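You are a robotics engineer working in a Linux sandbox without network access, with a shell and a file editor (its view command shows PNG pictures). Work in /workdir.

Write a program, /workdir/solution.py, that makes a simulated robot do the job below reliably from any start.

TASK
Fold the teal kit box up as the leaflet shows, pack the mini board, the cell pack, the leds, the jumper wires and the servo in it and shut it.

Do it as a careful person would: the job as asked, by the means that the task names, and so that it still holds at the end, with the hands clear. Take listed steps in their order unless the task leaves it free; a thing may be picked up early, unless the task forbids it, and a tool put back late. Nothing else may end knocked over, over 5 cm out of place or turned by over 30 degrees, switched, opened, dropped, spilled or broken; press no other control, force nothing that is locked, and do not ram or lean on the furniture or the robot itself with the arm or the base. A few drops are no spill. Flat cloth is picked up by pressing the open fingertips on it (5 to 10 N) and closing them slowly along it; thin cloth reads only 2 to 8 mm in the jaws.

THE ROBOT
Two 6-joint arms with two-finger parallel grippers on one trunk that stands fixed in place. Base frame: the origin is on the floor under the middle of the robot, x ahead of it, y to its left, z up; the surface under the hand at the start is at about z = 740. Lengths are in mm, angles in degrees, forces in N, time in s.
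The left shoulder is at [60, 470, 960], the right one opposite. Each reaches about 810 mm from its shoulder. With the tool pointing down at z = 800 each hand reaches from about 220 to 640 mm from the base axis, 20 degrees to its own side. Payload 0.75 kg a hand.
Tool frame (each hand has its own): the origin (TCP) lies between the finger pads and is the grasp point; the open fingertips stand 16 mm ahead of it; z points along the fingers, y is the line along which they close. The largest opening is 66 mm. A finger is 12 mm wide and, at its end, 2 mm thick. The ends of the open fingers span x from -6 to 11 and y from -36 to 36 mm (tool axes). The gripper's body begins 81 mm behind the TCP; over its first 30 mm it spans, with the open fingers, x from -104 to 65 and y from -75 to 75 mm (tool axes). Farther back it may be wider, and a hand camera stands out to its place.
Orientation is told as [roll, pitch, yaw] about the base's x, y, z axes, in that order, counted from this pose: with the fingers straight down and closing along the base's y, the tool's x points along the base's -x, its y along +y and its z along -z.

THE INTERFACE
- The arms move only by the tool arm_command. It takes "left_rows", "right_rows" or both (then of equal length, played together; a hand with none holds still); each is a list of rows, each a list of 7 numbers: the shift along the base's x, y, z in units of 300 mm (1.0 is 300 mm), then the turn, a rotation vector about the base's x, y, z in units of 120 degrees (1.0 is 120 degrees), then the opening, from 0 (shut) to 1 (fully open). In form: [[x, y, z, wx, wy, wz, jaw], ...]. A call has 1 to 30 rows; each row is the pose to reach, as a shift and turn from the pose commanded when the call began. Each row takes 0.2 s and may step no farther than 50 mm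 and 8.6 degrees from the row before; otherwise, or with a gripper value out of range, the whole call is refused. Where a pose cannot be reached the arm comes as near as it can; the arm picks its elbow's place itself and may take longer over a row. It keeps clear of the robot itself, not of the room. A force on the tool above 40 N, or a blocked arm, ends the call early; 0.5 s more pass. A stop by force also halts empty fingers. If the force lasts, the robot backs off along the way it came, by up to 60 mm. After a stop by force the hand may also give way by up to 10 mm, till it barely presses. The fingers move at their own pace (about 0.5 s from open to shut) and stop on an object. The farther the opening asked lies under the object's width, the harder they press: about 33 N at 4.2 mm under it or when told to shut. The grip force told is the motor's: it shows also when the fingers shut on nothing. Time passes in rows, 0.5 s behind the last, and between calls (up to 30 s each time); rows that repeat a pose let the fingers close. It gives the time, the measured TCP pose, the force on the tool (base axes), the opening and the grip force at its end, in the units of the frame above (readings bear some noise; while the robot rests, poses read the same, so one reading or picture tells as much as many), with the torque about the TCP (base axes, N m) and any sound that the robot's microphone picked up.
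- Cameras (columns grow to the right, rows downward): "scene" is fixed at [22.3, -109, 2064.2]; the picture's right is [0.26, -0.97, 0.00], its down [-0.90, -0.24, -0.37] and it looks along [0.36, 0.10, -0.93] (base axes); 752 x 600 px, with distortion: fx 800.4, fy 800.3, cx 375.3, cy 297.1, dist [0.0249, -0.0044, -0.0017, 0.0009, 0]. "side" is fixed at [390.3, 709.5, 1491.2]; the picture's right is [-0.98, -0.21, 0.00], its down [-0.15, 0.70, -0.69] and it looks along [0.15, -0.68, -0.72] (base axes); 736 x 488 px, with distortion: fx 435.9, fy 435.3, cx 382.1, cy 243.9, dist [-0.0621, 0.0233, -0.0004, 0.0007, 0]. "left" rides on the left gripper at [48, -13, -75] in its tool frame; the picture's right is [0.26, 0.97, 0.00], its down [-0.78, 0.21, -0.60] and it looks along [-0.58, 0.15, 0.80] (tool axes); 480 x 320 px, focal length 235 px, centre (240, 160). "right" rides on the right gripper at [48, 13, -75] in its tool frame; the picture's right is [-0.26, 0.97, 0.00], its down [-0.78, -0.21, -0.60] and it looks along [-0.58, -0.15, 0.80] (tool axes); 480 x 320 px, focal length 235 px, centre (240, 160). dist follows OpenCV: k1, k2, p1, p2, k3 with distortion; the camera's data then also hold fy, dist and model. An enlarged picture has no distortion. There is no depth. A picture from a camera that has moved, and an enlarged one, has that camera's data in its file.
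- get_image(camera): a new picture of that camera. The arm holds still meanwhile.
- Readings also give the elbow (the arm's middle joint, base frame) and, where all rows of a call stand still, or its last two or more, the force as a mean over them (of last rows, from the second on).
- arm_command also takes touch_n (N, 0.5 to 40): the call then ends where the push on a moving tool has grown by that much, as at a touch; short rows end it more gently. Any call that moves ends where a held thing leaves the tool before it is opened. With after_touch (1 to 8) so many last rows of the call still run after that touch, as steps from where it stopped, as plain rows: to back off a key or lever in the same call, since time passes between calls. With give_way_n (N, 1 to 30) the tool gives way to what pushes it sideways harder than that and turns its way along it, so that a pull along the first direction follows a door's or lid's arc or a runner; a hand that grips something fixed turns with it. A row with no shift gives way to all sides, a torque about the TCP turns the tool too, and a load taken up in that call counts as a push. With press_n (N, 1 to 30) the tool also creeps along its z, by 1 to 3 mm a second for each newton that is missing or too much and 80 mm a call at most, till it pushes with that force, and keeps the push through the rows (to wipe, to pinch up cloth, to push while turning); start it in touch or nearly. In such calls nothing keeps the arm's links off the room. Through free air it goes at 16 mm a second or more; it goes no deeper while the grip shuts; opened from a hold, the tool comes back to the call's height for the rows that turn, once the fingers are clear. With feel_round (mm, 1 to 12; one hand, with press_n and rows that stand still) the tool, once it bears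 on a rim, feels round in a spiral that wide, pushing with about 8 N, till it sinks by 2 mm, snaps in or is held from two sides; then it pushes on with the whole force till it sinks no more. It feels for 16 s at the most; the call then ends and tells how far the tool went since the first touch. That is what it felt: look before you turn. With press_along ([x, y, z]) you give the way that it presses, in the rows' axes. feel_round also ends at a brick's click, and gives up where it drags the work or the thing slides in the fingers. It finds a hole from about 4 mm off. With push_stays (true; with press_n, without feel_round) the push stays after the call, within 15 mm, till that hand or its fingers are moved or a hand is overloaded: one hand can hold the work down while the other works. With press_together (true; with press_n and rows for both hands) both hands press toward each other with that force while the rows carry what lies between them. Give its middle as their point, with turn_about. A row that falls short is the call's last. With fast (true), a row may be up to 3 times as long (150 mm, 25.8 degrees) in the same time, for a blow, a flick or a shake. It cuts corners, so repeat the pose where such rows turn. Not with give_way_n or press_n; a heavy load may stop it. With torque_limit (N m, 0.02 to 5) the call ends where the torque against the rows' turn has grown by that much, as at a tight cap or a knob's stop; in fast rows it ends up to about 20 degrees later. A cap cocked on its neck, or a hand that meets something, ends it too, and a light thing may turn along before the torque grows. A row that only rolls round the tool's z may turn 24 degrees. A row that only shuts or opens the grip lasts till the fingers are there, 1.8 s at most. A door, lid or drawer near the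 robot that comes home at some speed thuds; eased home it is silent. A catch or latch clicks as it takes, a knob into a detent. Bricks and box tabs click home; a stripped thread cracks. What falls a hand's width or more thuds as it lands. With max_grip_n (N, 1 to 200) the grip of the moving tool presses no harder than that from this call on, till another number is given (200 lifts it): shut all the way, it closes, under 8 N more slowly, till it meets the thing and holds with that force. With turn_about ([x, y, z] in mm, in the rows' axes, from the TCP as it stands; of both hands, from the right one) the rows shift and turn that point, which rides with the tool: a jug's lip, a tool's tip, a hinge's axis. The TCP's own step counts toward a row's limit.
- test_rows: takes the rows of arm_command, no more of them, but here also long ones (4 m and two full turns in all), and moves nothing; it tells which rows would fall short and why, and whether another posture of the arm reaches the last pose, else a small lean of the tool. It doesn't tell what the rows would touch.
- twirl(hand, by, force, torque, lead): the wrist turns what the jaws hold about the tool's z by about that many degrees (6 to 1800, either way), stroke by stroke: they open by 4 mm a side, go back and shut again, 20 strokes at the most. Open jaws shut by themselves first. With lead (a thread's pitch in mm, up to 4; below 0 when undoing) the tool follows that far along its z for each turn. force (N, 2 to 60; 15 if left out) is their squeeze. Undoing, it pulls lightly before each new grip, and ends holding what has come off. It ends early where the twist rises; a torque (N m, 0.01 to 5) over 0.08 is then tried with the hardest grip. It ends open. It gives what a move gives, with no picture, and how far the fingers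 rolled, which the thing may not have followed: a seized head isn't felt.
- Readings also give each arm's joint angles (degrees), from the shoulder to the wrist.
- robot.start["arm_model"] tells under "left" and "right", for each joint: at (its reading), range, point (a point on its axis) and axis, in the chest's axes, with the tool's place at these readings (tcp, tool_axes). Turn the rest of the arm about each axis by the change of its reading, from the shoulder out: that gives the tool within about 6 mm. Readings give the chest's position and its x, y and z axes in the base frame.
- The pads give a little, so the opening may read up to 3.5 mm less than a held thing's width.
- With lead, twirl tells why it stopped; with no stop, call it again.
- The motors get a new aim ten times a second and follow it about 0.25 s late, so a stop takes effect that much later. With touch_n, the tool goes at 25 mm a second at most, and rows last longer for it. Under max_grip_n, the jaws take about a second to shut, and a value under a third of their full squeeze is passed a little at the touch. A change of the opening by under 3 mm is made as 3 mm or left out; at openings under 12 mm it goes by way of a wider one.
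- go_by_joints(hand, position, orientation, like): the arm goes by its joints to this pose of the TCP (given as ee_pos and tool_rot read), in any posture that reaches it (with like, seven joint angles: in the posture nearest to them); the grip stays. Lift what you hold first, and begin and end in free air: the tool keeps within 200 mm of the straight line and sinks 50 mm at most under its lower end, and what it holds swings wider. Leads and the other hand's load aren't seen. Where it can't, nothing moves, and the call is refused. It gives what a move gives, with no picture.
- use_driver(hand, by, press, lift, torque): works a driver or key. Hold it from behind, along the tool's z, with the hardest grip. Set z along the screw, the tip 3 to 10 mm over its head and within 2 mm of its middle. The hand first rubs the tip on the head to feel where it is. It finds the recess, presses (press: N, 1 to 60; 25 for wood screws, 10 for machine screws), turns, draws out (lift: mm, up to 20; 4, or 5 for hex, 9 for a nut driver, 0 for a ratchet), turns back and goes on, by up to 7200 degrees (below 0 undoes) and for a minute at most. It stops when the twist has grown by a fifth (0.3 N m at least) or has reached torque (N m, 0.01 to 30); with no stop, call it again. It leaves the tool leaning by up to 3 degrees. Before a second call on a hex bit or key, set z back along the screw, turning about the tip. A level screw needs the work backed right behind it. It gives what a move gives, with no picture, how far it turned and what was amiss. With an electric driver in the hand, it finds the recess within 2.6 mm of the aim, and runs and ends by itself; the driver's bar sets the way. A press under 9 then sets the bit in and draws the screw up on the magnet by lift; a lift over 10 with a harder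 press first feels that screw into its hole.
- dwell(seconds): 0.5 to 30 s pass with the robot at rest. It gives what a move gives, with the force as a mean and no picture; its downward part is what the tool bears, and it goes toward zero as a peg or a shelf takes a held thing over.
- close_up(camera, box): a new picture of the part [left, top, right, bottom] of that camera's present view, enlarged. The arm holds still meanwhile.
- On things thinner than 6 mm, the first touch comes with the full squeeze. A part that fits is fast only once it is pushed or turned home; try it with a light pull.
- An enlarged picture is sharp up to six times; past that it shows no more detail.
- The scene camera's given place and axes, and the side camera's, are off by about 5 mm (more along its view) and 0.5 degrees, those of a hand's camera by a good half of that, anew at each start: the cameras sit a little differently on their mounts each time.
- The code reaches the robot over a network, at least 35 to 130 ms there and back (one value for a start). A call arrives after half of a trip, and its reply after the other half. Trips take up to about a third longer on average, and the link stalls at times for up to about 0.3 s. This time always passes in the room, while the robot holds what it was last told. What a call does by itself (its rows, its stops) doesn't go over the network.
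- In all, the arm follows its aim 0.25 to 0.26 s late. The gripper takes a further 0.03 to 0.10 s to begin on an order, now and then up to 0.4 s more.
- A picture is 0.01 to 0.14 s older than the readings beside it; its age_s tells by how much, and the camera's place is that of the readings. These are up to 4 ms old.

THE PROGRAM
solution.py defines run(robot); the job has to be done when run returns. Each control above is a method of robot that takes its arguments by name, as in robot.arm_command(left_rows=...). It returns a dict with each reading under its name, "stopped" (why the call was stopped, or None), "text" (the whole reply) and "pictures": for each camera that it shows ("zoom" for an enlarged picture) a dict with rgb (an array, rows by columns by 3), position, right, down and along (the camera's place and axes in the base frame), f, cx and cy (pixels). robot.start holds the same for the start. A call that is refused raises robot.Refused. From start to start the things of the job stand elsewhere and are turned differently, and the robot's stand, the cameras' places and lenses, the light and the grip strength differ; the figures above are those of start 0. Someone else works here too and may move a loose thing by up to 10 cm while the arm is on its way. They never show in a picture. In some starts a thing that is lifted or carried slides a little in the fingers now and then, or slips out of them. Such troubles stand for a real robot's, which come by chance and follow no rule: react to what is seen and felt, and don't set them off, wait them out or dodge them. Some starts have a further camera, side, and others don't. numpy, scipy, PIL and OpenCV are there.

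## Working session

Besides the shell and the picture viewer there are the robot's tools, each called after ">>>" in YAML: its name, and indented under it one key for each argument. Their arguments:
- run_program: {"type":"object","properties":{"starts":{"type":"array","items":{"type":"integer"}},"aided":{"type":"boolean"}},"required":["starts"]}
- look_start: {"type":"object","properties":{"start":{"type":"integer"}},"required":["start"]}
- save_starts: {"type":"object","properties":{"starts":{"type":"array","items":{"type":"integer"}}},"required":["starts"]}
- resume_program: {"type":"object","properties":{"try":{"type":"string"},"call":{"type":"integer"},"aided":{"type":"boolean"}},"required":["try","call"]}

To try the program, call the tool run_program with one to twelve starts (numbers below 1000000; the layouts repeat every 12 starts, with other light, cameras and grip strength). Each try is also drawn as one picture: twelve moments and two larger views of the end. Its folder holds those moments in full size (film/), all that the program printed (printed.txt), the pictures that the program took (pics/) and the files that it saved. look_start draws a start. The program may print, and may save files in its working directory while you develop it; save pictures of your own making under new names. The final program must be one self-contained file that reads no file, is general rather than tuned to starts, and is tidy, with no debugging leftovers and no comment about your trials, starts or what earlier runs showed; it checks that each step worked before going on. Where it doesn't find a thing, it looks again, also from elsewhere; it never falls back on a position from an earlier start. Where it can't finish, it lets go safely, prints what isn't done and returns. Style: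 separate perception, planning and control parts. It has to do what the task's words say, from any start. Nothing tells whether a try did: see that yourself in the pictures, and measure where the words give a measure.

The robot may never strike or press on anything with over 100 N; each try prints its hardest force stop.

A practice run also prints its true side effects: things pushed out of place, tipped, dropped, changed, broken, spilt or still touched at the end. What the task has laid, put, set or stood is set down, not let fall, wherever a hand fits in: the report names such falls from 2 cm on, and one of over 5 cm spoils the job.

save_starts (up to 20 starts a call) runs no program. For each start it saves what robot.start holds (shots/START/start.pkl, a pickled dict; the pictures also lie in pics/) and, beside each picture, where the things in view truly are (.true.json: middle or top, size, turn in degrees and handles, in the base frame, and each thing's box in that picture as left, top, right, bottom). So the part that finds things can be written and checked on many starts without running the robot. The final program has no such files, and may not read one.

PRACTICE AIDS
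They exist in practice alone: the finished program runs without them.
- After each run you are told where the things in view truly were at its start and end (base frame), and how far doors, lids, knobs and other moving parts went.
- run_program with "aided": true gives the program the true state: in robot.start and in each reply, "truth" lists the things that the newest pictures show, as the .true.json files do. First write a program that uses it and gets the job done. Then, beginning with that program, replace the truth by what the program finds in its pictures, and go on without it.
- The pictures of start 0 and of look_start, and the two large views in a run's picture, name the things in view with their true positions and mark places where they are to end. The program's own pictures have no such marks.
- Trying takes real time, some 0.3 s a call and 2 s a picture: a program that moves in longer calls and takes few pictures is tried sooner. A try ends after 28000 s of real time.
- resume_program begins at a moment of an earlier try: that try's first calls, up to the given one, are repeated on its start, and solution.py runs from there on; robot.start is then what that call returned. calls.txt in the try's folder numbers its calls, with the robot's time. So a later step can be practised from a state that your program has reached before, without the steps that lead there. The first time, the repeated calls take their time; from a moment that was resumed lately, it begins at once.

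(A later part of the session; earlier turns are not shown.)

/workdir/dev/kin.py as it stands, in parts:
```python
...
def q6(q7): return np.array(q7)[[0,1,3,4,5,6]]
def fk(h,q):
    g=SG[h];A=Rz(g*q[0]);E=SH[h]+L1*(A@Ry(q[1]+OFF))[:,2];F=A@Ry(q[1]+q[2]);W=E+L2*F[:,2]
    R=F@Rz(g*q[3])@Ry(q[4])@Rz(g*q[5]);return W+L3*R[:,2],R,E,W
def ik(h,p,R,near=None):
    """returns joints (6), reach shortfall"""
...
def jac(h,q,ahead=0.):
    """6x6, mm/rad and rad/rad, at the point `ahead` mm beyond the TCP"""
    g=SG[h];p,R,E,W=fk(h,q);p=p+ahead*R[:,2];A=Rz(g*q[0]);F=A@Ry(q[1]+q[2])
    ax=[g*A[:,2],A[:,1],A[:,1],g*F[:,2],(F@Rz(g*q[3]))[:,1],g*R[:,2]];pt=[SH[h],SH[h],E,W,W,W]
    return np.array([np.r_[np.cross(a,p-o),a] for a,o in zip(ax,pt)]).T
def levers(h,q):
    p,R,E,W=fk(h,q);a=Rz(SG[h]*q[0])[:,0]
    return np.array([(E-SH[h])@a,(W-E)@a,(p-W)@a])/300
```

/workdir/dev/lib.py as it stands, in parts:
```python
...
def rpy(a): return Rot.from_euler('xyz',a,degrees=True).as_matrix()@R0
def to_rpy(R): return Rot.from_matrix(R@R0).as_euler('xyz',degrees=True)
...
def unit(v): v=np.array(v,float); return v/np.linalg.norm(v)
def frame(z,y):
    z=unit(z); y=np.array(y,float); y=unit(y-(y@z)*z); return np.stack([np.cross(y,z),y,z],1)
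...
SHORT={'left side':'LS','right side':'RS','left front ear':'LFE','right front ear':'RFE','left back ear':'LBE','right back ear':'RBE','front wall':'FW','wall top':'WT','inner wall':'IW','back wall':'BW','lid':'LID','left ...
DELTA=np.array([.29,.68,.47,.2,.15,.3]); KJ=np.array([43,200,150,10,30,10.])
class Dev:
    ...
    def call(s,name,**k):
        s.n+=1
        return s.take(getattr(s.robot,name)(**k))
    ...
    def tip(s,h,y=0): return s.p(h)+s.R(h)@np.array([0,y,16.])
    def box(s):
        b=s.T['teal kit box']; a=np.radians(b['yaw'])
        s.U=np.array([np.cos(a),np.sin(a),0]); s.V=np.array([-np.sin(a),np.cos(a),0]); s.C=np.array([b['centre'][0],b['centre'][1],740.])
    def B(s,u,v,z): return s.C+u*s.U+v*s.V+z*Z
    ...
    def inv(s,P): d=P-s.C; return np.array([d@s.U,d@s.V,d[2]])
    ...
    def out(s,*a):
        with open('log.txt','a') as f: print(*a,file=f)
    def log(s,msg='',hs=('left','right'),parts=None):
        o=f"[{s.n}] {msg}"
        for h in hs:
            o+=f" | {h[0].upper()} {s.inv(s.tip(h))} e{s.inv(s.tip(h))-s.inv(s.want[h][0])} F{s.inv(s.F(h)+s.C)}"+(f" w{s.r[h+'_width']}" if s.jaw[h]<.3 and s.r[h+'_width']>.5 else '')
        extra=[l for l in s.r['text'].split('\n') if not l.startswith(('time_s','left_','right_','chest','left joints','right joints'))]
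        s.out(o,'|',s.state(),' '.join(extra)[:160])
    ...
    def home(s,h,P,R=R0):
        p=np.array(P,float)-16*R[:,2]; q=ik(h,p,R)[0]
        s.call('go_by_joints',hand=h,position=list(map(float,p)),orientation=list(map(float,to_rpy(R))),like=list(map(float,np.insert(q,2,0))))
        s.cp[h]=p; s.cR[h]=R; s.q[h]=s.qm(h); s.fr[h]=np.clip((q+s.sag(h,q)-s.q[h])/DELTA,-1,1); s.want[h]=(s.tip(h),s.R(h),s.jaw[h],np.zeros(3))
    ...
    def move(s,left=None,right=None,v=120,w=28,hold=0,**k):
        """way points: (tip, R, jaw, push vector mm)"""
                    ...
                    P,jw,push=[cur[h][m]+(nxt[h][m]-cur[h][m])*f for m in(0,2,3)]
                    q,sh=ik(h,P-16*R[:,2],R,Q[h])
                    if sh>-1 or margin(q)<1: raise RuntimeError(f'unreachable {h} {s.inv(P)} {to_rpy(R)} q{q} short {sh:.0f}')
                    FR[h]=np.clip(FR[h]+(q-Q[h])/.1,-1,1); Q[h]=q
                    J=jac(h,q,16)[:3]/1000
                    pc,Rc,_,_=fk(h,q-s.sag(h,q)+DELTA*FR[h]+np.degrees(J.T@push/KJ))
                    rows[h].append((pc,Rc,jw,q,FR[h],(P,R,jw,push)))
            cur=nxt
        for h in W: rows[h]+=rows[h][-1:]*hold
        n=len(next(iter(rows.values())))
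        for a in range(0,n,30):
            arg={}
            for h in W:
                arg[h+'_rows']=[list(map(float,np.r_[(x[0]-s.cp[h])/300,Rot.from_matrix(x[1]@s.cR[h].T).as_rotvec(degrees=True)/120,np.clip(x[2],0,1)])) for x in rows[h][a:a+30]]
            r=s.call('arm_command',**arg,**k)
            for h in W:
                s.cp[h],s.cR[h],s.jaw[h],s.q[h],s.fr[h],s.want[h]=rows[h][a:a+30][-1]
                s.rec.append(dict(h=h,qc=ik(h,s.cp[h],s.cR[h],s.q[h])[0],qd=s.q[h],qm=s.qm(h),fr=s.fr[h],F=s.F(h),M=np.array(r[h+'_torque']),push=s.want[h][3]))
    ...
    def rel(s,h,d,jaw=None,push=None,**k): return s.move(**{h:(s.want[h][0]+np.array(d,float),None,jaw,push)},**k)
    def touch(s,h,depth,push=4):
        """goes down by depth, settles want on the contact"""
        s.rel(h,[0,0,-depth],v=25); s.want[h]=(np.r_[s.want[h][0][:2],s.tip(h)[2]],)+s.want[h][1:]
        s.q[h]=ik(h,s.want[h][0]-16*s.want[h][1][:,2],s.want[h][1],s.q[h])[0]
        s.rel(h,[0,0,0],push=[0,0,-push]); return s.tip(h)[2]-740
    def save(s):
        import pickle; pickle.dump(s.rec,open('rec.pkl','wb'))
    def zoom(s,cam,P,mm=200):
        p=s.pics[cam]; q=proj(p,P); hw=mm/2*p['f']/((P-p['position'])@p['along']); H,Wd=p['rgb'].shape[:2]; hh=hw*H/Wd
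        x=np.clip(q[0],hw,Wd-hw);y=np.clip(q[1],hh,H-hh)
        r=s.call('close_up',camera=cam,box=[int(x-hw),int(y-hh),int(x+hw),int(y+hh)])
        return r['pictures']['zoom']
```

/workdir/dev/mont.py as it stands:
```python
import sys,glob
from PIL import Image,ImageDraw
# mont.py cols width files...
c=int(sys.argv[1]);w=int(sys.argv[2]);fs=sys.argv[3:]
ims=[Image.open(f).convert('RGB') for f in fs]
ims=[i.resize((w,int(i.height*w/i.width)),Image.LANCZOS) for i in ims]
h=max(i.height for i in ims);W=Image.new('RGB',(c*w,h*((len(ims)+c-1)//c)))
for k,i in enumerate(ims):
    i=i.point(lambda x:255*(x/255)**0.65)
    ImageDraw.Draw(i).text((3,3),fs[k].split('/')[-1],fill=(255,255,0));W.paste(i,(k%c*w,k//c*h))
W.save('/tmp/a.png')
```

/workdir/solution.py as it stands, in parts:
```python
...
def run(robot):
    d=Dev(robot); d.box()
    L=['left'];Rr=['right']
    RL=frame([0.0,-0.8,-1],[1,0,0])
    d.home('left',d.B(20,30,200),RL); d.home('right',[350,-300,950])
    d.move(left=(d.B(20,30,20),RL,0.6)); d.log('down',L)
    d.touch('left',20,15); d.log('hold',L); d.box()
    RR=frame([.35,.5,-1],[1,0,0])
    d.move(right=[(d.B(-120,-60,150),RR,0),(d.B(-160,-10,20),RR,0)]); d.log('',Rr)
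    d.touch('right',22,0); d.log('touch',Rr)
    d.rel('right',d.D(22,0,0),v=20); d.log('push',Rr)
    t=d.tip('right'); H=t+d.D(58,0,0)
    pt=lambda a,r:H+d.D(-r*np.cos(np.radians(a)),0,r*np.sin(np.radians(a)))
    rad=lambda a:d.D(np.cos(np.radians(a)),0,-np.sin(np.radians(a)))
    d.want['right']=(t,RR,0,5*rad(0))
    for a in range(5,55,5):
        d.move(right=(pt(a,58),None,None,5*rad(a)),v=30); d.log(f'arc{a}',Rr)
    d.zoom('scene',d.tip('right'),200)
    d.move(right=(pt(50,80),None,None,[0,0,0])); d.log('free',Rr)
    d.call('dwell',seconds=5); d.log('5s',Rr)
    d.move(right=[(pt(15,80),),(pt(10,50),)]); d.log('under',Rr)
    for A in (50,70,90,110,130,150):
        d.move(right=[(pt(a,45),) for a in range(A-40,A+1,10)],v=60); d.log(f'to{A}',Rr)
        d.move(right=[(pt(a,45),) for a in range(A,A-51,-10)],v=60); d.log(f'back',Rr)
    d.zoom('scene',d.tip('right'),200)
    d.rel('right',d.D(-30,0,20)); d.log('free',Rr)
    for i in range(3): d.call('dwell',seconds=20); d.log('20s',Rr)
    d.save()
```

```bash
cd /workdir; cat > dev/dry.py <<'E'
"""kinematic dry run: python3 dev/dry.py [start]"""
import sys,os,pickle,json,glob,runpy; sys.path.insert(0,'/workdir/dev')
from lib import *
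class Fake:
    class Refused(Exception): pass
    def __init__(s,n):
        s.start=pickle.load(open(f'/workdir/shots/{n}/start.pkl','rb'));T={}
        for f in glob.glob(f'/workdir/shots/{n}/pics/*.true.json'):
            for t in json.load(open(f))['things']: T[t['name']]=t
        s.start['truth']=list(T.values()); s.r=dict(s.start); s.n=0
        s.q={h:q6(s.start[h+'_joint angles']) for h in('left','right')}; s.c={h:fk(h,s.q[h])[:2] for h in s.q}
    def set(s,h,p,R,near):
        s.c[h]=(p,R);q=ik(h,p,R,near)[0];s.q[h]=q;l=levers(h,q);q=q+np.array([0,l@[1.0,.3,.5],l@[0,.3,.9],0,0,0]);p,R,_,_=fk(h,q)
        p=p.copy();p[2]+=max(0,743-(p+16*R[:,2])[2])
        s.r.update({h+'_ee_pos':list(p),h+'_tool_rot':list(to_rpy(R)),h+'_joint angles':list(np.insert(q,2,0))})
    def arm_command(s,**k):
        for h in('left','right'):
            p0,Ra=s.c[h];prev=np.zeros(7)
            for r in k.get(h+'_rows',[]):
                r=np.array(r);a=np.degrees((Rot.from_rotvec(r[3:6]*120,degrees=True)*Rot.from_rotvec(prev[3:6]*120,degrees=True).inv()).magnitude())
                if not k.get('fast'): assert np.linalg.norm(r[:3]-prev[:3])*300<=50 and a<=8.6,(h,'step',np.linalg.norm(r[:3]-prev[:3])*300,a)
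                prev=r;s.set(h,p0+r[:3]*300,Rot.from_rotvec(r[3:6]*120,degrees=True).as_matrix()@Ra,s.q[h]);s.r[h+'_width']=66*r[6]
        return dict(s.r)
    def go_by_joints(s,hand,position,orientation,like=None):
        s.set(hand,np.array(position,float),rpy(orientation),q6(like) if like else None);return dict(s.r)
    def dwell(s,**k): return dict(s.r)
    def get_image(s,camera): return dict(s.r)
    def close_up(s,camera,box): return dict(s.r,pictures={'zoom':s.start['pictures'][camera]})
os.makedirs('/tmp/dry',exist_ok=True);os.chdir('/tmp/dry')
if os.path.exists('log.txt'): os.remove('log.txt')
runpy.run_path('/workdir/solution.py')['run'](Fake(int(sys.argv[1]) if len(sys.argv)>1 else 1));print('dry ok')
E
cat > dev/last.sh <<'E'
R=$(ls -d /workdir/runs/* | tail -1); echo $R; sed 's/  */ /g;s/\[ /[/g;s/ \]/]/g' $R/log.txt
E
sed -i 's/RR=frame(\[.35,.5,-1\],\[1,0,0\])/RR=frame([.35,.5,-1],[-1,0,0])/' solution.py
python3 - <<'E'
s=open('/workdir/solution.py').read()
s=s.replace("    d.save()","""    d.rel('right',[0,-100,120]); d.move(left=(d.B(0,250,200),None,None,[0,0,0]))
    P=np.array([420,-100,1000.]); view=unit(P-d.pics['scene']['position']); z=unit(np.cross([1,-1,0],view)); z*=np.sign(z[0])
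    d.home('right',P,frame(z,view)); d.zoom('scene',P-90*z,300); d.out(d.r['right_ee_pos'],d.r['right_tool_rot'])
    d.home('right',P,frame(z,np.cross(z,view))); d.zoom('scene',P-90*z,300); d.out(d.r['right_ee_pos'],d.r['right_tool_rot'])
    d.save()""")
open('/workdir/solution.py','w').write(s)
E
python3 dev/dry.py
```

```text
dry ok
```

>>> run_program:
  starts: [1]
  aided: true

```text
start 1: the program crashed; ended at 17 s after 10 calls; force stops 0; side effects: kit box is still touched; picture: runs/009_start1/film.png
truly, at the start (base frame, mm): teal kit box middle [393.0, 57.0, 741.0], turned 0.0 degrees; mini board middle [374.0, -249.0, 748.0], turned 89.0 degrees; teal kit box inside top [393.0, 58.0, 743.0], turned 0.0 degrees; cell pack middle [541.0, -192.0, 748.0], turned -86.0 degrees; leds middle [306.0, -263.0, 748.0], turned -120.0 degrees; jumper wires middle [489.0, -269.0, 748.0], turned -23.0 degrees; servo middle [565.0, -290.0, 749.0], turned 101.0 degrees; teal kit box left front ear middle [271.0, -50.0, 741.0], turned to -0.0 degrees (shut 90.0, open 0.0); teal kit box left side middle [272.0, 58.0, 741.0], turned to 0.0 degrees (shut 90.0, open 0.0); teal kit box front wall middle [392.0, -54.0, 741.0], turned to -0.0 degrees (shut 90.0, open 0.0); teal kit box wall top middle [392.0, -87.0, 741.0], turned to -0.0 degrees (shut 90.0, open 0.0); teal kit box inner wall middle [391.0, -118.0, 741.0], turned to -0.0 degrees (shut 90.0, open 0.0); teal kit box left back ear middle [273.0, 165.0, 741.0], turned to 0.0 degrees (shut 90.0, open 0.0); teal kit box back wall middle [394.0, 167.0, 741.0], turned to -0.0 degrees (shut 90.0, open 0.0); teal kit box right front ear middle [512.0, -52.0, 741.0], turned to -0.0 degrees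 (shut 90.0, open 0.0); teal kit box right side middle [513.0, 56.0, 741.0], turned to -0.0 degrees (shut 90.0, open 0.0)
truly, at the end (base frame, mm): teal kit box middle [396.0, 54.0, 741.0], turned 0.0 degrees; mini board middle [374.0, -249.0, 748.0], turned 89.0 degrees; teal kit box inside top [396.0, 56.0, 743.0], turned 0.0 degrees; cell pack middle [541.0, -192.0, 748.0], turned -86.0 degrees; leds middle [306.0, -263.0, 748.0], turned -120.0 degrees; jumper wires middle [489.0, -269.0, 748.0], turned -23.0 degrees; servo middle [565.0, -290.0, 749.0], turned 101.0 degrees; teal kit box back wall middle [397.0, 165.0, 741.0], turned to 0.1 degrees (shut 90.0, open 0.0); teal kit box left side middle [275.0, 55.0, 742.0], turned to 0.1 degrees (shut 90.0, open 0.0); teal kit box right side middle [517.0, 54.0, 742.0], turned to 0.1 degrees (shut 90.0, open 0.0); teal kit box right back ear middle [517.0, 161.0, 742.0], turned to 0.2 degrees (shut 90.0, open 0.0); teal kit box left front ear middle [275.0, -53.0, 742.0], turned to -0.0 degrees (shut 90.0, open 0.0); teal kit box front wall middle [395.0, -56.0, 742.0], turned to 0.2 degrees (shut 90.0, open 0.0); teal kit box left back ear middle [276.0, 163.0, 742.0], turned to 0.2 degrees (shut 90.0, open 0.0); teal kit box lid middle [397.0, 271.0, 742.0], turned to -0.0 degrees (shut 90.0, open 0.0); teal kit box right front ear middle [516.0, -54.0, 742.0], turned to 0.0 degrees (shut 90.0, open 0.0)
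truly, parts that move: teal kit box left front ear turns from 90 (shut) to 0 (open) degrees: -0 at the start, -0 to -0 on the way, -0 at the end; teal kit box left side turns from 90 (shut) to 0 (open) degrees: 0 at the start, 0 to 0.1 on the way, 0.1 at the end; teal kit box front wall turns from 90 (shut) to 0 (open) degrees: -0 at the start, -0 to 0.2 on the way, 0.2 at the end; teal kit box wall top turns from 90 (shut) to 0 (open) degrees: -0 at the start, -0 to -0 on the way, 0 at the end; teal kit box inner wall turns from 90 (shut) to 0 (open) degrees: -0 at the start, -0 to -0 on the way, -0 at the end; teal kit box left back ear turns from 90 (shut) to 0 (open) degrees: 0 at the start, 0 to 0.2 on the way, 0.2 at the end; teal kit box back wall turns from 90 (shut) to 0 (open) degrees: -0 at the start, -0 to 0.1 on the way, 0.1 at the end; teal kit box right front ear turns from 90 (shut) to 0 (open) degrees: -0 at the start, -0 to -0 on the way, 0 at the end
Traceback (most recent call last):
  File "solution.py", line 19, in run
    d.move(right=(pt(a,58),None,None,5*rad(a)),v=30); d.log(f'arc{a}',Rr)
    ~~~~~~^^^^^^^^^^^^^^^^^^^^^^^^^^^^^^^^^^^^^^^^^^
  File "/workdir/dev/lib.py", line 90, in move
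    r=s.call('arm_command',**arg,**k)
  File "/workdir/dev/lib.py", line 30, in call
    return s.take(getattr(s.robot,name)(**k))
                  ~~~~~~~~~~~~~~~~~~~~~^^^^^
Refused: row 1 steps farther than a row can; nothing moved
```

```bash
cd /workdir; sh dev/last.sh; R=$(ls -d runs/* | tail -1); python3 dev/mont.py 2 752 $R/pics/*zoom.png
```

```text
/workdir/runs/009_start1
[3] down | L [20.4 31.1 20.6] e[0.4 1.1 0.6] F[-1.5 0.2 2.5] | box 393,57,741 y0 t0 
[5] hold | L [23.1 27.6 11.7] e[3.1 -2.4 -0.] F[4.4 -8.8 21.5] | box 396,54,741 y0 t0 
[6] | R [-150.9 -17.1 46.] e[9.1 -7.1 26.] F[-1.4 -9.2 10.1] | box 396,54,741 y0 t0 right hand out of reach, approached as far as the arm can: row 24 (row 24: the arm would meet the robot's body; short by 23.0 mm and 0.0 degrees)
[8] touch | R [-154.2 -19.6 72.5] e[5.8 -9.6 26.4] F[-0.5 -0.4 -3.5] | box 396,54,741 y0 t0 
[9] push | R [-131.9 -18. 82.9] e[6.1 -8. 36.8] F[-1.2 -2.9 -1.1] | box 396,54,741 y0 t0 Traceback (most recent call last):
  File "/workdir/dev/mont.py", line 5, in <module>
    ims=[Image.open(f).convert('RGB') for f in fs]
         ~~~~~~~~~~^^^
    fp = builtins.open(filename, "rb")
FileNotFoundError: [Errno 2] No such file or directory: 'runs/009_start1/pics/*zoom.png'
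```

View /tmp/a.png

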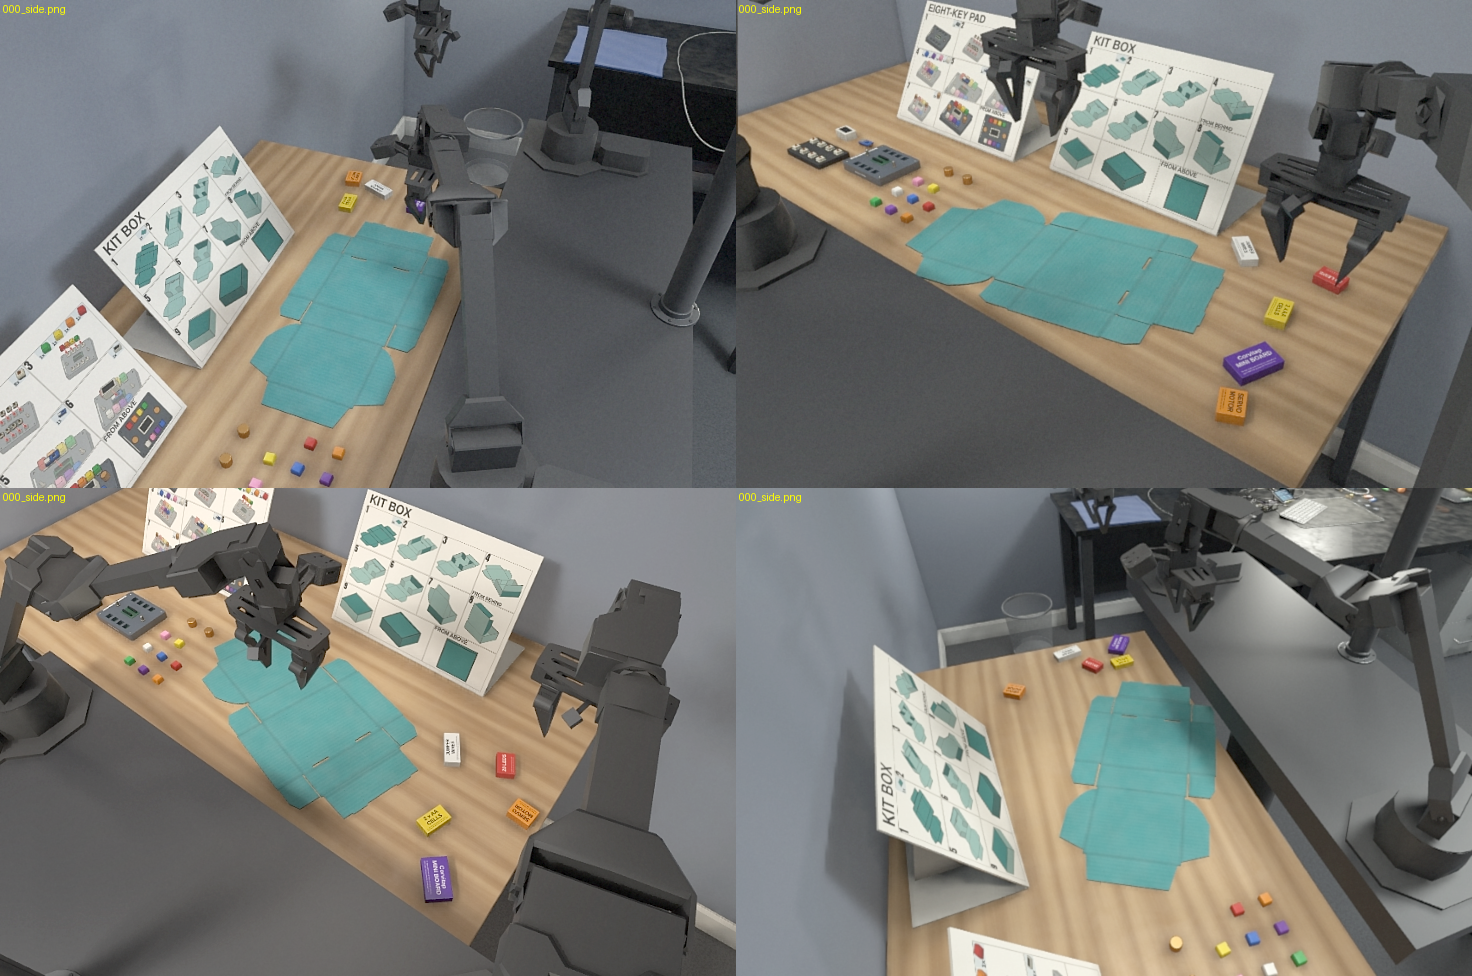

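```bash
cd /workdir
sed -i 's/RR=frame(\[.35,.5,-1\]/RR=frame([.2,.5,-1]/' solution.py; python3 dev/dry.py 6
```

```text
Traceback (most recent call last):
  File "/workdir/dev/dry.py", line 31, in <module>
    runpy.run_path('/workdir/solution.py')['run'](Fake(int(sys.argv[1]) if len(sys.argv)>1 else 1));print('dry ok')
    ~~~~~~~~~~~~~~~~~~~~~~~~~~~~~~~~~~~~~~~~~~~~~^^^^^^^^^^^^^^^^^^^^^^^^^^^^^^^^^^^^^^^^^^^^^^^^^^
  File "/workdir/solution.py", line 21, in run
    d.move(right=(pt(50,80),None,None,[0,0,0])); d.log('free',Rr)
    ~~~~~~^^^^^^^^^^^^^^^^^^^^^^^^^^^^^^^^^^^^^
  File "/workdir/dev/lib.py", line 90, in move
    r=s.call('arm_command',**arg,**k)
  File "/workdir/dev/lib.py", line 30, in call
    return s.take(getattr(s.robot,name)(**k))
                  ~~~~~~~~~~~~~~~~~~~~~^^^^^
  File "/workdir/dev/dry.py", line 21, in arm_command
    if not k.get('fast'): assert np.linalg.norm(r[:3]-prev[:3])*300<=50 and a<=8.6,(h,'step',np.linalg.norm(r[:3]-prev[:3])*300,a)
                                 ^^^^^^^^^^^^^^^^^^^^^^^^^^^^^^^^^^^^^^^^^^^^^^^^^
AssertionError: ('right', 'step', np.float64(50.768041555143384), np.float64(2.303045779833841))
```

>>> run_program:
  starts: [6]
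  aided: true

```text
start 6: the program crashed; ended at 26 s after 21 calls; force stops 0; side effects: kit box is still touched; picture: runs/010_start6/film.png
truly, at the start (base frame, mm): teal kit box middle [460.0, 51.0, 741.0], turned -7.0 degrees; mini board middle [296.0, -380.0, 748.0], turned -113.0 degrees; teal kit box inside top [460.0, 53.0, 743.0], turned -7.0 degrees; cell pack middle [621.0, -249.0, 748.0], turned -58.0 degrees; leds middle [452.0, -369.0, 748.0], turned 60.0 degrees; jumper wires middle [614.0, -359.0, 748.0], turned -109.0 degrees; servo middle [320.0, -274.0, 749.0], turned 125.0 degrees; teal kit box left side middle [340.0, 65.0, 741.0], turned to 0.0 degrees (shut 90.0, open 0.0); teal kit box left front ear middle [328.0, -42.0, 741.0], turned to -0.0 degrees (shut 90.0, open 0.0); teal kit box left back ear middle [353.0, 172.0, 741.0], turned to 0.0 degrees (shut 90.0, open 0.0); teal kit box front wall middle [447.0, -59.0, 741.0], turned to -0.0 degrees (shut 90.0, open 0.0); teal kit box wall top middle [443.0, -91.0, 741.0], turned to -0.0 degrees (shut 90.0, open 0.0); teal kit box inner wall middle [440.0, -123.0, 741.0], turned to -0.0 degrees (shut 90.0, open 0.0); teal kit box back wall middle [473.0, 161.0, 741.0], turned to -0.0 degrees (shut 90.0, open 0.0); teal kit box left lid wing middle [377.0, 282.0, 741.0], turned to 0.0 degrees (shut 90.0, open 0.0); teal kit box right side middle [580.0, 37.0, 741.0], turned to -0.0 degrees (shut 90.0, open 0.0)
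truly, at the end (base frame, mm): teal kit box middle [465.0, 53.0, 741.0], turned -6.0 degrees; mini board middle [296.0, -380.0, 748.0], turned -113.0 degrees; teal kit box inside top [465.0, 55.0, 743.0], turned -6.0 degrees; cell pack middle [621.0, -249.0, 748.0], turned -58.0 degrees; leds middle [452.0, -369.0, 748.0], turned 60.0 degrees; jumper wires middle [614.0, -359.0, 748.0], turned -109.0 degrees; servo middle [320.0, -274.0, 749.0], turned 125.0 degrees; teal kit box left side middle [344.0, 65.0, 742.0], turned to 0.4 degrees (shut 90.0, open 0.0); teal kit box back wall middle [476.0, 163.0, 741.0], turned to 0.1 degrees (shut 90.0, open 0.0); teal kit box left front ear middle [334.0, -42.0, 742.0], turned to 0.3 degrees (shut 90.0, open 0.0); teal kit box right side middle [585.0, 41.0, 742.0], turned to 0.3 degrees (shut 90.0, open 0.0); teal kit box right back ear middle [595.0, 148.0, 742.0], turned to 0.1 degrees (shut 90.0, open 0.0); teal kit box left back ear middle [355.0, 172.0, 742.0], turned to 0.6 degrees (shut 90.0, open 0.0); teal kit box front wall middle [453.0, -57.0, 742.0], turned to 0.4 degrees (shut 90.0, open 0.0); teal kit box wall top middle [450.0, -89.0, 742.0], turned to -0.1 degrees (shut 90.0, open 0.0); teal kit box right front ear middle [574.0, -66.0, 742.0], turned to 0.2 degrees (shut 90.0, open 0.0)
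truly, parts that move: teal kit box left side turns from 90 (shut) to 0 (open) degrees: 0 at the start, 0 to 4.8 on the way, 0.4 at the end; teal kit box left front ear turns from 90 (shut) to 0 (open) degrees: -0 at the start, -0 to 0.3 on the way, 0.3 at the end; teal kit box left back ear turns from 90 (shut) to 0 (open) degrees: 0 at the start, 0 to 0.6 on the way, 0.6 at the end; teal kit box front wall turns from 90 (shut) to 0 (open) degrees: -0 at the start, -0 to 0.5 on the way, 0.4 at the end; teal kit box wall top turns from 90 (shut) to 0 (open) degrees: -0 at the start, -0.1 to -0 on the way, -0.1 at the end; teal kit box inner wall turns from 90 (shut) to 0 (open) degrees: -0 at the start, -0 to -0 on the way, -0 at the end; teal kit box back wall turns from 90 (shut) to 0 (open) degrees: -0 at the start, -0 to 0.2 on the way, 0.1 at the end; teal kit box left lid wing turns from 90 (shut) to 0 (open) degrees: 0 at the start, 0 to 0 on the way, 0 at the end
Traceback (most recent call last):
  File "solution.py", line 21, in run
    d.move(right=(pt(50,80),None,None,[0,0,0])); d.log('free',Rr)
    ~~~~~~^^^^^^^^^^^^^^^^^^^^^^^^^^^^^^^^^^^^^
  File "/workdir/dev/lib.py", line 90, in move
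    r=s.call('arm_command',**arg,**k)
  File "/workdir/dev/lib.py", line 30, in call
    return s.take(getattr(s.robot,name)(**k))
                  ~~~~~~~~~~~~~~~~~~~~~^^^^^
Refused: row 1 steps farther than a row can; nothing moved
```

```bash
cd /workdir; sh dev/last.sh; R=$(ls -d runs/* | tail -1); python3 dev/mont.py 2 752 $R/pics/*zoom.png
```

```text
/workdir/runs/010_start6
[3] down | L [18.6 29.7 19.9] e[-1.4 -0.3 -0.1] F[-6.3 1.6 2.9] | box 460,51,741 y-7 t0 
[5] hold | L [21.9 28.8 13.] e[1.9 -1.2 -0.1] F[7.3 -8.5 20.5] | box 463,51,741 y-7 t0 LBE=1 
[6] | R [-160.6 -11.5 20.2] e[-0.6 -1.5 0.2] F[-1.5 -7.8 1.7] | box 463,52,741 y-7 t0 LBE=1 
[8] touch | R [-159.5 -8.4 7.4] e[0.5 1.6 0.1] F[-1.4 -5.4 1.9] | box 463,52,741 y-7 t0 LBE=1 
[9] push | R [-146.1 -7.8 7.3] e[-8.1 2.2 0.] F[-5.1 -9. 3.8] | box 463,52,741 y-7 t0 LBE=1 
[10] arc5 | R [-143.8 -8.9 7.7] e[2.2 -1. -4.7] F[-5.5 9.9 -0.1] | box 464,53,741 y-6 t0 LBE=1 LS=1 
[11] arc10 | R [-143.3 -9.1 11.5] e[2. -1.3 -5.9] F[-6.2 7.8 -5.2] | box 465,53,741 y-6 t0 LBE=1 LS=5 
[12] arc15 | R [-112.6 -20.7 18.8] e[31.6 -12.9 -3.5] F[0.6 1.4 -2.5] | box 465,53,741 y-6 t0 LBE=1 
[13] arc20 | R [-98.9 -25.6 23.] e[43.7 -17.8 -4.1] F[0. -0.1 -4.2] | box 465,53,741 y-6 t0 LBE=1 
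[14] arc25 | R [-99.4 -25.2 26.6] e[41.3 -17.4 -5.2] F[0.7 -1.2 -3.7] | box 465,53,741 y-6 t0 LBE=1 
[15] arc30 | R [-101.4 -24.6 29.6] e[37. -16.8 -6.7] F[-1.4 -1. -2.9] | box 465,53,741 y-6 t0 LBE=1 
[16] arc35 | R [-101.1 -25.5 32.3] e[34.6 -17.7 -8.3] F[-1.6 -1.1 -4.5] | box 465,53,741 y-6 t0 LBE=1 
[17] arc40 | R [-100.9 -24.4 34.7] e[31.6 -16.6 -9.9] F[-0.9 -0.8 -3.5] | box 465,53,741 y-6 t0 LBE=1 
[18] arc45 | R [-101.7 -24.7 38.3] e[27.4 -16.9 -10.] F[0. -1. -3.7] | box 465,53,741 y-6 t0 LBE=1 
[19] arc50 | R [-101.9 -25. 40.5] e[23.5 -17.2 -11.2] F[-1.5 -1.2 -4.3] | box 465,53,741 y-6 t0 LBE=1 
```

```bash
cd /workdir; cat > /tmp/an.py <<'E'
import sys; sys.path.insert(0,'/workdir/dev')
from lib import *
import pickle
np.set_printoptions(precision=2)
D=pickle.load(open(sys.argv[1]+'/rec.pkl','rb'))
for h in ('right','left'):
  S=[e for e in D if e['h']==h]
  if len(S)<10: continue
  tau=[];dq=[]
  for e in S:
    J=jac(h,e['qm']);J[:3]/=1000;tau.append(-J.T@np.r_[e['F'],e['M']]);dq.append(e['qc']-e['qm'])
  tau=np.array(tau);dq=np.array(dq)
  for j in range(6):
    A=np.c_[np.radians(dq[:,j]),np.ones(len(S))];c=np.linalg.lstsq(A,tau[:,j],rcond=None)[0]
    print(h,j,c,'sag',round(np.degrees(c[1]/c[0]),2),'res',np.std(A@c-tau[:,j]).round(3),'range dq',dq[:,j].min().round(2),dq[:,j].max().round(2),'tau',tau[:,j].min().round(2),tau[:,j].max().round(2))
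E
python3 /tmp/an.py runs/007_start1
```

```text
right 0 [73.36 -0.11] sag -0.08 res 0.466 range dq -0.48 2.78 tau -0.53 4.34
right 1 [157.97   3.74] sag 1.36 res 0.896 range dq -2.63 0.53 tau -3.29 6.09
right 2 [164.11   0.43] sag 0.15 res 0.671 range dq -1.32 0.4 tau -3.98 1.8
right 3 [34.84  0.27] sag 0.44 res 0.32 range dq -0.92 1.59 tau -0.69 1.25
right 4 [141.02   0.19] sag 0.08 res 0.4 range dq -1.12 0.56 tau -2.92 1.89
right 5 [ 5.62 -0.04] sag -0.45 res 0.081 range dq -1.64 1.05 tau -0.48 0.08
```

```bash
cd /workdir
python3 - <<'E'
s=open('/workdir/dev/lib.py').read()
s=s.replace("KJ=np.array([43,200,150,10,30,10.])","KJ=np.array([85,200,180,45,150,10.])")
s=s.replace("        for h in W: rows[h]+=rows[h][-1:]*hold\n","""        old=rows; rows={h:[] for h in W}; prev={h:(s.cp[h],s.cR[h]) for h in W}
        for i in range(len(next(iter(old.values())))):
            m=max(int(max(np.linalg.norm(old[h][i][0]-prev[h][0])/45,np.degrees(Rot.from_matrix(old[h][i][1]@prev[h][1].T).magnitude())/8.2))+1 for h in W)
            for h in W:
                x=old[h][i]; rv=Rot.from_matrix(x[1]@prev[h][1].T).as_rotvec()
                for j in range(1,m+1): rows[h].append((prev[h][0]+(x[0]-prev[h][0])*j/m,Rot.from_rotvec(rv*j/m).as_matrix()@prev[h][1])+x[2:])
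                prev[h]=x[:2]
        for h in W: rows[h]+=rows[h][-1:]*hold
""")
s=s.replace("    def save(s):","""    def adopt(s,h,push=None):
        s.want[h]=(s.tip(h),s.want[h][1],s.want[h][2],s.want[h][3] if push is None else np.array(push,float))
        s.q[h]=ik(h,s.want[h][0]-16*s.want[h][1][:,2],s.want[h][1],s.q[h])[0]
    def save(s):""")
open('/workdir/dev/lib.py','w').write(s)
E
cat > solution.py <<'E'
import sys; sys.path.insert(0,'/workdir/dev')
from lib import *
def run(robot):
  d=Dev(robot); d.box()
  try:
    L=['left'];Rr=['right']
    RL=frame([0.0,-0.8,-1],[1,0,0])
    d.home('left',d.B(20,30,200),RL); d.home('right',[350,-300,950])
    d.move(left=(d.B(20,30,20),RL,0.6)); d.log('down',L)
    d.touch('left',20,12); d.log('hold',L); d.box()
    RR=frame(d.D(.2,.45,-1),-d.U); jaw=.5; o=-RR[:,1]*33*jaw
    d.move(right=[(d.B(-120,-60,150),RR,jaw),(d.B(-160,-10,20)+o,RR)]); d.log('',Rr)
    d.touch('right',22,1); d.log('touch',Rr)
    d.rel('right',d.D(14,0,0),push=d.D(7,0,-1),v=20); d.log('push',Rr)
    d.zoom('scene',d.tip('right'),120)
    t=d.tip('right'); H=t+d.D(58,0,0)
    pt=lambda a,r:H+d.D(-r*np.cos(np.radians(a)),0,r*np.sin(np.radians(a)))
    rad=lambda a:d.D(np.cos(np.radians(a)),0,-np.sin(np.radians(a)))
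    d.adopt('right')
    for A in (15,30,45):
        d.move(right=[(pt(a,58),None,None,6*rad(a)+2*rad(a-90)) for a in range(A-10,A+1,5)],v=30); d.log(f'arc{A}',Rr)
    d.zoom('scene',d.tip('right'),200)
    d.move(right=(pt(45,80),None,None,[0,0,0])); d.log('free',Rr)
    d.call('dwell',seconds=5); d.log('5s',Rr)
    H=H-o; d.move(right=[(pt(15,85),None,0),(pt(5,65),),(pt(5,45),)]); d.log('under',Rr)
    for A in (50,70,90,110,130,150):
        d.move(right=[(pt(a,45),) for a in range(A-40,A+1,10)],v=60); d.log(f'to{A}',Rr)
        d.move(right=[(pt(a,45),) for a in range(A,A-41,-10)],v=60); d.log(f'back',Rr)
    d.rel('right',d.D(-50,0,20)); d.log('free',Rr)
    for i in range(3): d.call('dwell',seconds=20); d.log('20s',Rr)
    d.rel('right',[0,-100,120]); d.move(left=(d.B(0,250,200),None,None,[0,0,0]))
    P=np.array([420,-100,1000.]); view=unit(P-d.pics['scene']['position']); z=unit(np.cross([1,-1,0],view)); z*=np.sign(z[0])
    d.home('right',P,frame(z,view)); d.zoom('scene',P-90*z,300); d.out(d.r['right_ee_pos'],d.r['right_tool_rot'])
    d.home('right',P,frame(z,np.cross(z,view))); d.zoom('scene',P-90*z,300); d.out(d.r['right_ee_pos'],d.r['right_tool_rot'])
  except Exception as e: d.out('ERR',repr(e))
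  d.save()
E
python3 dev/dry.py 6; grep ERR /tmp/dry/log.txt
```

```text
dry ok
```

>>> run_program:
  starts: [6]
  aided: true

```text
start 6: the program ran to its end; ended at 123 s after 39 calls; force stops 0; side effects: none; picture: runs/011_start6/film.png
truly, at the start (base frame, mm): teal kit box middle [460.0, 51.0, 741.0], turned -7.0 degrees; mini board middle [296.0, -380.0, 748.0], turned -113.0 degrees; teal kit box inside top [460.0, 53.0, 743.0], turned -7.0 degrees; cell pack middle [621.0, -249.0, 748.0], turned -58.0 degrees; leds middle [452.0, -369.0, 748.0], turned 60.0 degrees; jumper wires middle [614.0, -359.0, 748.0], turned -109.0 degrees; servo middle [320.0, -274.0, 749.0], turned 125.0 degrees; teal kit box left side middle [340.0, 65.0, 741.0], turned to 0.0 degrees (shut 90.0, open 0.0); teal kit box left front ear middle [328.0, -42.0, 741.0], turned to -0.0 degrees (shut 90.0, open 0.0); teal kit box left back ear middle [353.0, 172.0, 741.0], turned to 0.0 degrees (shut 90.0, open 0.0); teal kit box front wall middle [447.0, -59.0, 741.0], turned to -0.0 degrees (shut 90.0, open 0.0); teal kit box wall top middle [443.0, -91.0, 741.0], turned to -0.0 degrees (shut 90.0, open 0.0); teal kit box inner wall middle [440.0, -123.0, 741.0], turned to -0.0 degrees (shut 90.0, open 0.0); teal kit box back wall middle [473.0, 161.0, 741.0], turned to -0.0 degrees (shut 90.0, open 0.0); teal kit box left lid wing middle [377.0, 282.0, 741.0], turned to 0.0 degrees (shut 90.0, open 0.0); teal kit box right side middle [580.0, 37.0, 741.0], turned to -0.0 degrees (shut 90.0, open 0.0)
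truly, at the end (base frame, mm): teal kit box middle [453.0, 67.0, 741.0], turned -7.0 degrees; mini board middle [296.0, -380.0, 748.0], turned -113.0 degrees; teal kit box inside top [453.0, 69.0, 743.0], turned -7.0 degrees; cell pack middle [621.0, -249.0, 748.0], turned -58.0 degrees; leds middle [452.0, -369.0, 748.0], turned 60.0 degrees; jumper wires middle [614.0, -359.0, 748.0], turned -109.0 degrees; servo middle [320.0, -274.0, 749.0], turned 125.0 degrees; teal kit box lid middle [480.0, 282.0, 742.0], turned to -0.0 degrees (shut 90.0, open 0.0); teal kit box lid flap middle [492.0, 382.0, 741.0], turned to 0.0 degrees (shut 90.0, open 0.0); brass knob middle [515.0, 415.0, 748.0], turned -90.0 degrees; teal kit box right lid wing middle [589.0, 272.0, 742.0], turned to 0.0 degrees (shut 90.0, open 0.0); teal kit box left lid wing middle [371.0, 299.0, 742.0], turned to 0.0 degrees (shut 90.0, open 0.0); red keycap middle [397.0, 392.0, 746.0], turned -90.0 degrees; teal kit box back wall middle [467.0, 177.0, 742.0], turned to 0.0 degrees (shut 90.0, open 0.0); yellow keycap middle [449.0, 442.0, 746.0], turned -83.0 degrees; teal kit box inner wall middle [432.0, -107.0, 742.0], turned to -0.0 degrees (shut 90.0, open 0.0)
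truly, parts that move: teal kit box left side turns from 90 (shut) to 0 (open) degrees: 0 at the start, 0 to 0.1 on the way, 0.1 at the end; teal kit box left front ear turns from 90 (shut) to 0 (open) degrees: -0 at the start, -0 to -0 on the way, -0 at the end; teal kit box left back ear turns from 90 (shut) to 0 (open) degrees: 0 at the start, 0 to 0.1 on the way, 0.1 at the end; teal kit box front wall turns from 90 (shut) to 0 (open) degrees: -0 at the start, -0 to 0.1 on the way, 0 at the end; teal kit box wall top turns from 90 (shut) to 0 (open) degrees: -0 at the start, -0 to -0 on the way, -0 at the end; teal kit box inner wall turns from 90 (shut) to 0 (open) degrees: -0 at the start, -0 to -0 on the way, -0 at the end; teal kit box back wall turns from 90 (shut) to 0 (open) degrees: -0 at the start, -0 to 0.1 on the way, 0 at the end; teal kit box left lid wing turns from 90 (shut) to 0 (open) degrees: 0 at the start, 0 to 0 on the way, 0 at the end
```

```bash
cd /workdir; sh dev/last.sh; R=$(ls -d runs/* | tail -1); python3 dev/mont.py 2 752 $R/pics/*zoom.png
```

```text
/workdir/runs/011_start6
[3] down | L [18.8 29.5 19.2] e[-1.2 -0.5 -0.8] F[-6.2 1.6 3.] | box 460,51,741 y-7 t0 
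[5] hold | L [23.9 27.3 12.7] e[3.9 -2.7 -0.4] F[7.1 -7.4 12.8] | box 464,48,741 y-6 t0 
[6] | R [-144.4 -12.7 21.] e[-0.6 -1.5 -1.7] F[-1.8 -7.8 1.7] | box 464,48,741 y-6 t0 
[8] touch | R [-143.4 -8.7 9.9] e[0.4 2.5 0.] F[-0.7 -4.8 5.8] | box 464,48,741 y-6 t0 
[9] push | R [-126.3 -12.7 9.4] e[3.5 -1.5 -0.5] F[-10.7 -6.7 2.8] | box 464,49,741 y-6 t0 
[11] arc15 | R [-97.4 -20.9 26.5] e[27. -8.1 2.1] F[-0.8 -0.2 -3.6] | box 464,49,741 y-6 t0 
[12] arc30 | R [-97. -22.9 34.9] e[21.5 -10.1 -3.5] F[-1.3 -1.2 -3.6] | box 464,49,741 y-6 t0 
[13] arc45 | R [-90.6 -24. 43.4] e[18.7 -11.3 -7.] F[-1.2 -0.5 -3.9] | box 464,49,741 y-6 t0 
[15] free | R [-127. -13.6 64.] e[-2.2 -0.9 -2.] F[3. 7.4 -2.7] | box 464,49,741 y-6 t0 
[16] 5s | R [-127.4 -14.9 63.9] e[-2.5 -2.2 -2.1] F[1.9 6.5 -2.6] | box 464,49,741 y-6 t0 
[17] under | R [-127.5 -15.1 9.9] e[1.9 -3.5 -0.7] F[-2.5 -7.1 2.1] | box 464,49,741 y-6 t0 
[18] to50 | R [-114. -12.8 38.4] e[-0.5 -1.3 -2.8] F[-1. -0.1 -3.1] | box 464,49,741 y-6 t0 
[19] back | R [-127.6 -12.5 14.2] e[1.2 -1. -0.3] F[1.1 0.8 2.5] | box 464,49,741 y-6 t0 
[20] to70 | R [-100.7 -13.3 46.3] e[-0.8 -1.8 -2.7] F[-3.2 -4.7 -0.7] | box 464,49,741 y-6 t0 
[21] back | R [-122.5 -11.7 29.5] e[1. -0.2 0.3] F[0.6 0.8 1.3] | box 464,49,741 y-6 t0 
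[22] to90 | R [-87.1 -12.4 50.8] e[-2.6 -0.9 -0.9] F[-4.9 -7.7 1.2] | box 464,49,741 y-6 t0 
[23] back | R [-113.4 -12.5 40.6] e[0.1 -0.9 -0.6] F[3.2 5.8 -0.9] | box 464,49,741 y-6 t0 
[24] to110 | R [-69.4 -13. 48.3] e[-0.3 -1.4 -0.7] F[-5.1 -7.6 1.] | box 464,49,741 y-6 t0 
[25] back | R [-99.5 -12.6 47.] e[0.4 -1.1 -2.] F[4. 8. -3.9] | box 464,49,741 y-6 t0 
[26] to130 | R [-55.9 -13.7 41.4] e[-0.3 -2.2 0.2] F[-5.8 -7.1 0.8] | box 464,49,741 y-6 t0 
[27] back | R [-85. -11.8 48.7] e[-0.5 -0.3 -3.] F[4.4 8.3 -2.8] | box 464,49,741 y-6 t0 
[28] to150 | R [-46.4 -11.3 29.5] e[-0.8 0.2 0.3] F[-5.1 -6.7 3.3] | box 464,49,741 y-6 t0 
[29] back | R [-68.7 -11.8 47.3] e[0.4 -0.3 -1.7] F[5.4 7.6 -2.2] | box 464,49,741 y-6 t0 
[30] free | R [-120.2 -11.9 66.7] e[-1.1 -0.4 -2.3] F[4.1 8.1 -2.] | box 464,49,741 y-6 t0 
[31] 20s | R [-121.3 -11.9 69.7] e[-2.2 -0.4 0.7] F[0.7 2.9 -0.4] | box 464,50,741 y-6 t0 
[32] 20s | R [-121.7 -11.7 71.6] e[-2.6 -0.2 2.6] F[0.3 1.2 -0.6] | box 464,50,741 y-6 t0 
[33] 20s | R [-121.5 -11.5 73.] e[-2.4 0.1 4.] F[0.3 1.6 -0.4] | box 463,50,741 y-6 t0 
[407.3, -109.1, 994.2] [-96.2, 6.3, 134.7]
[408.1, -110.0, 992.2] [-129.6, -81.0, 174.2]
```

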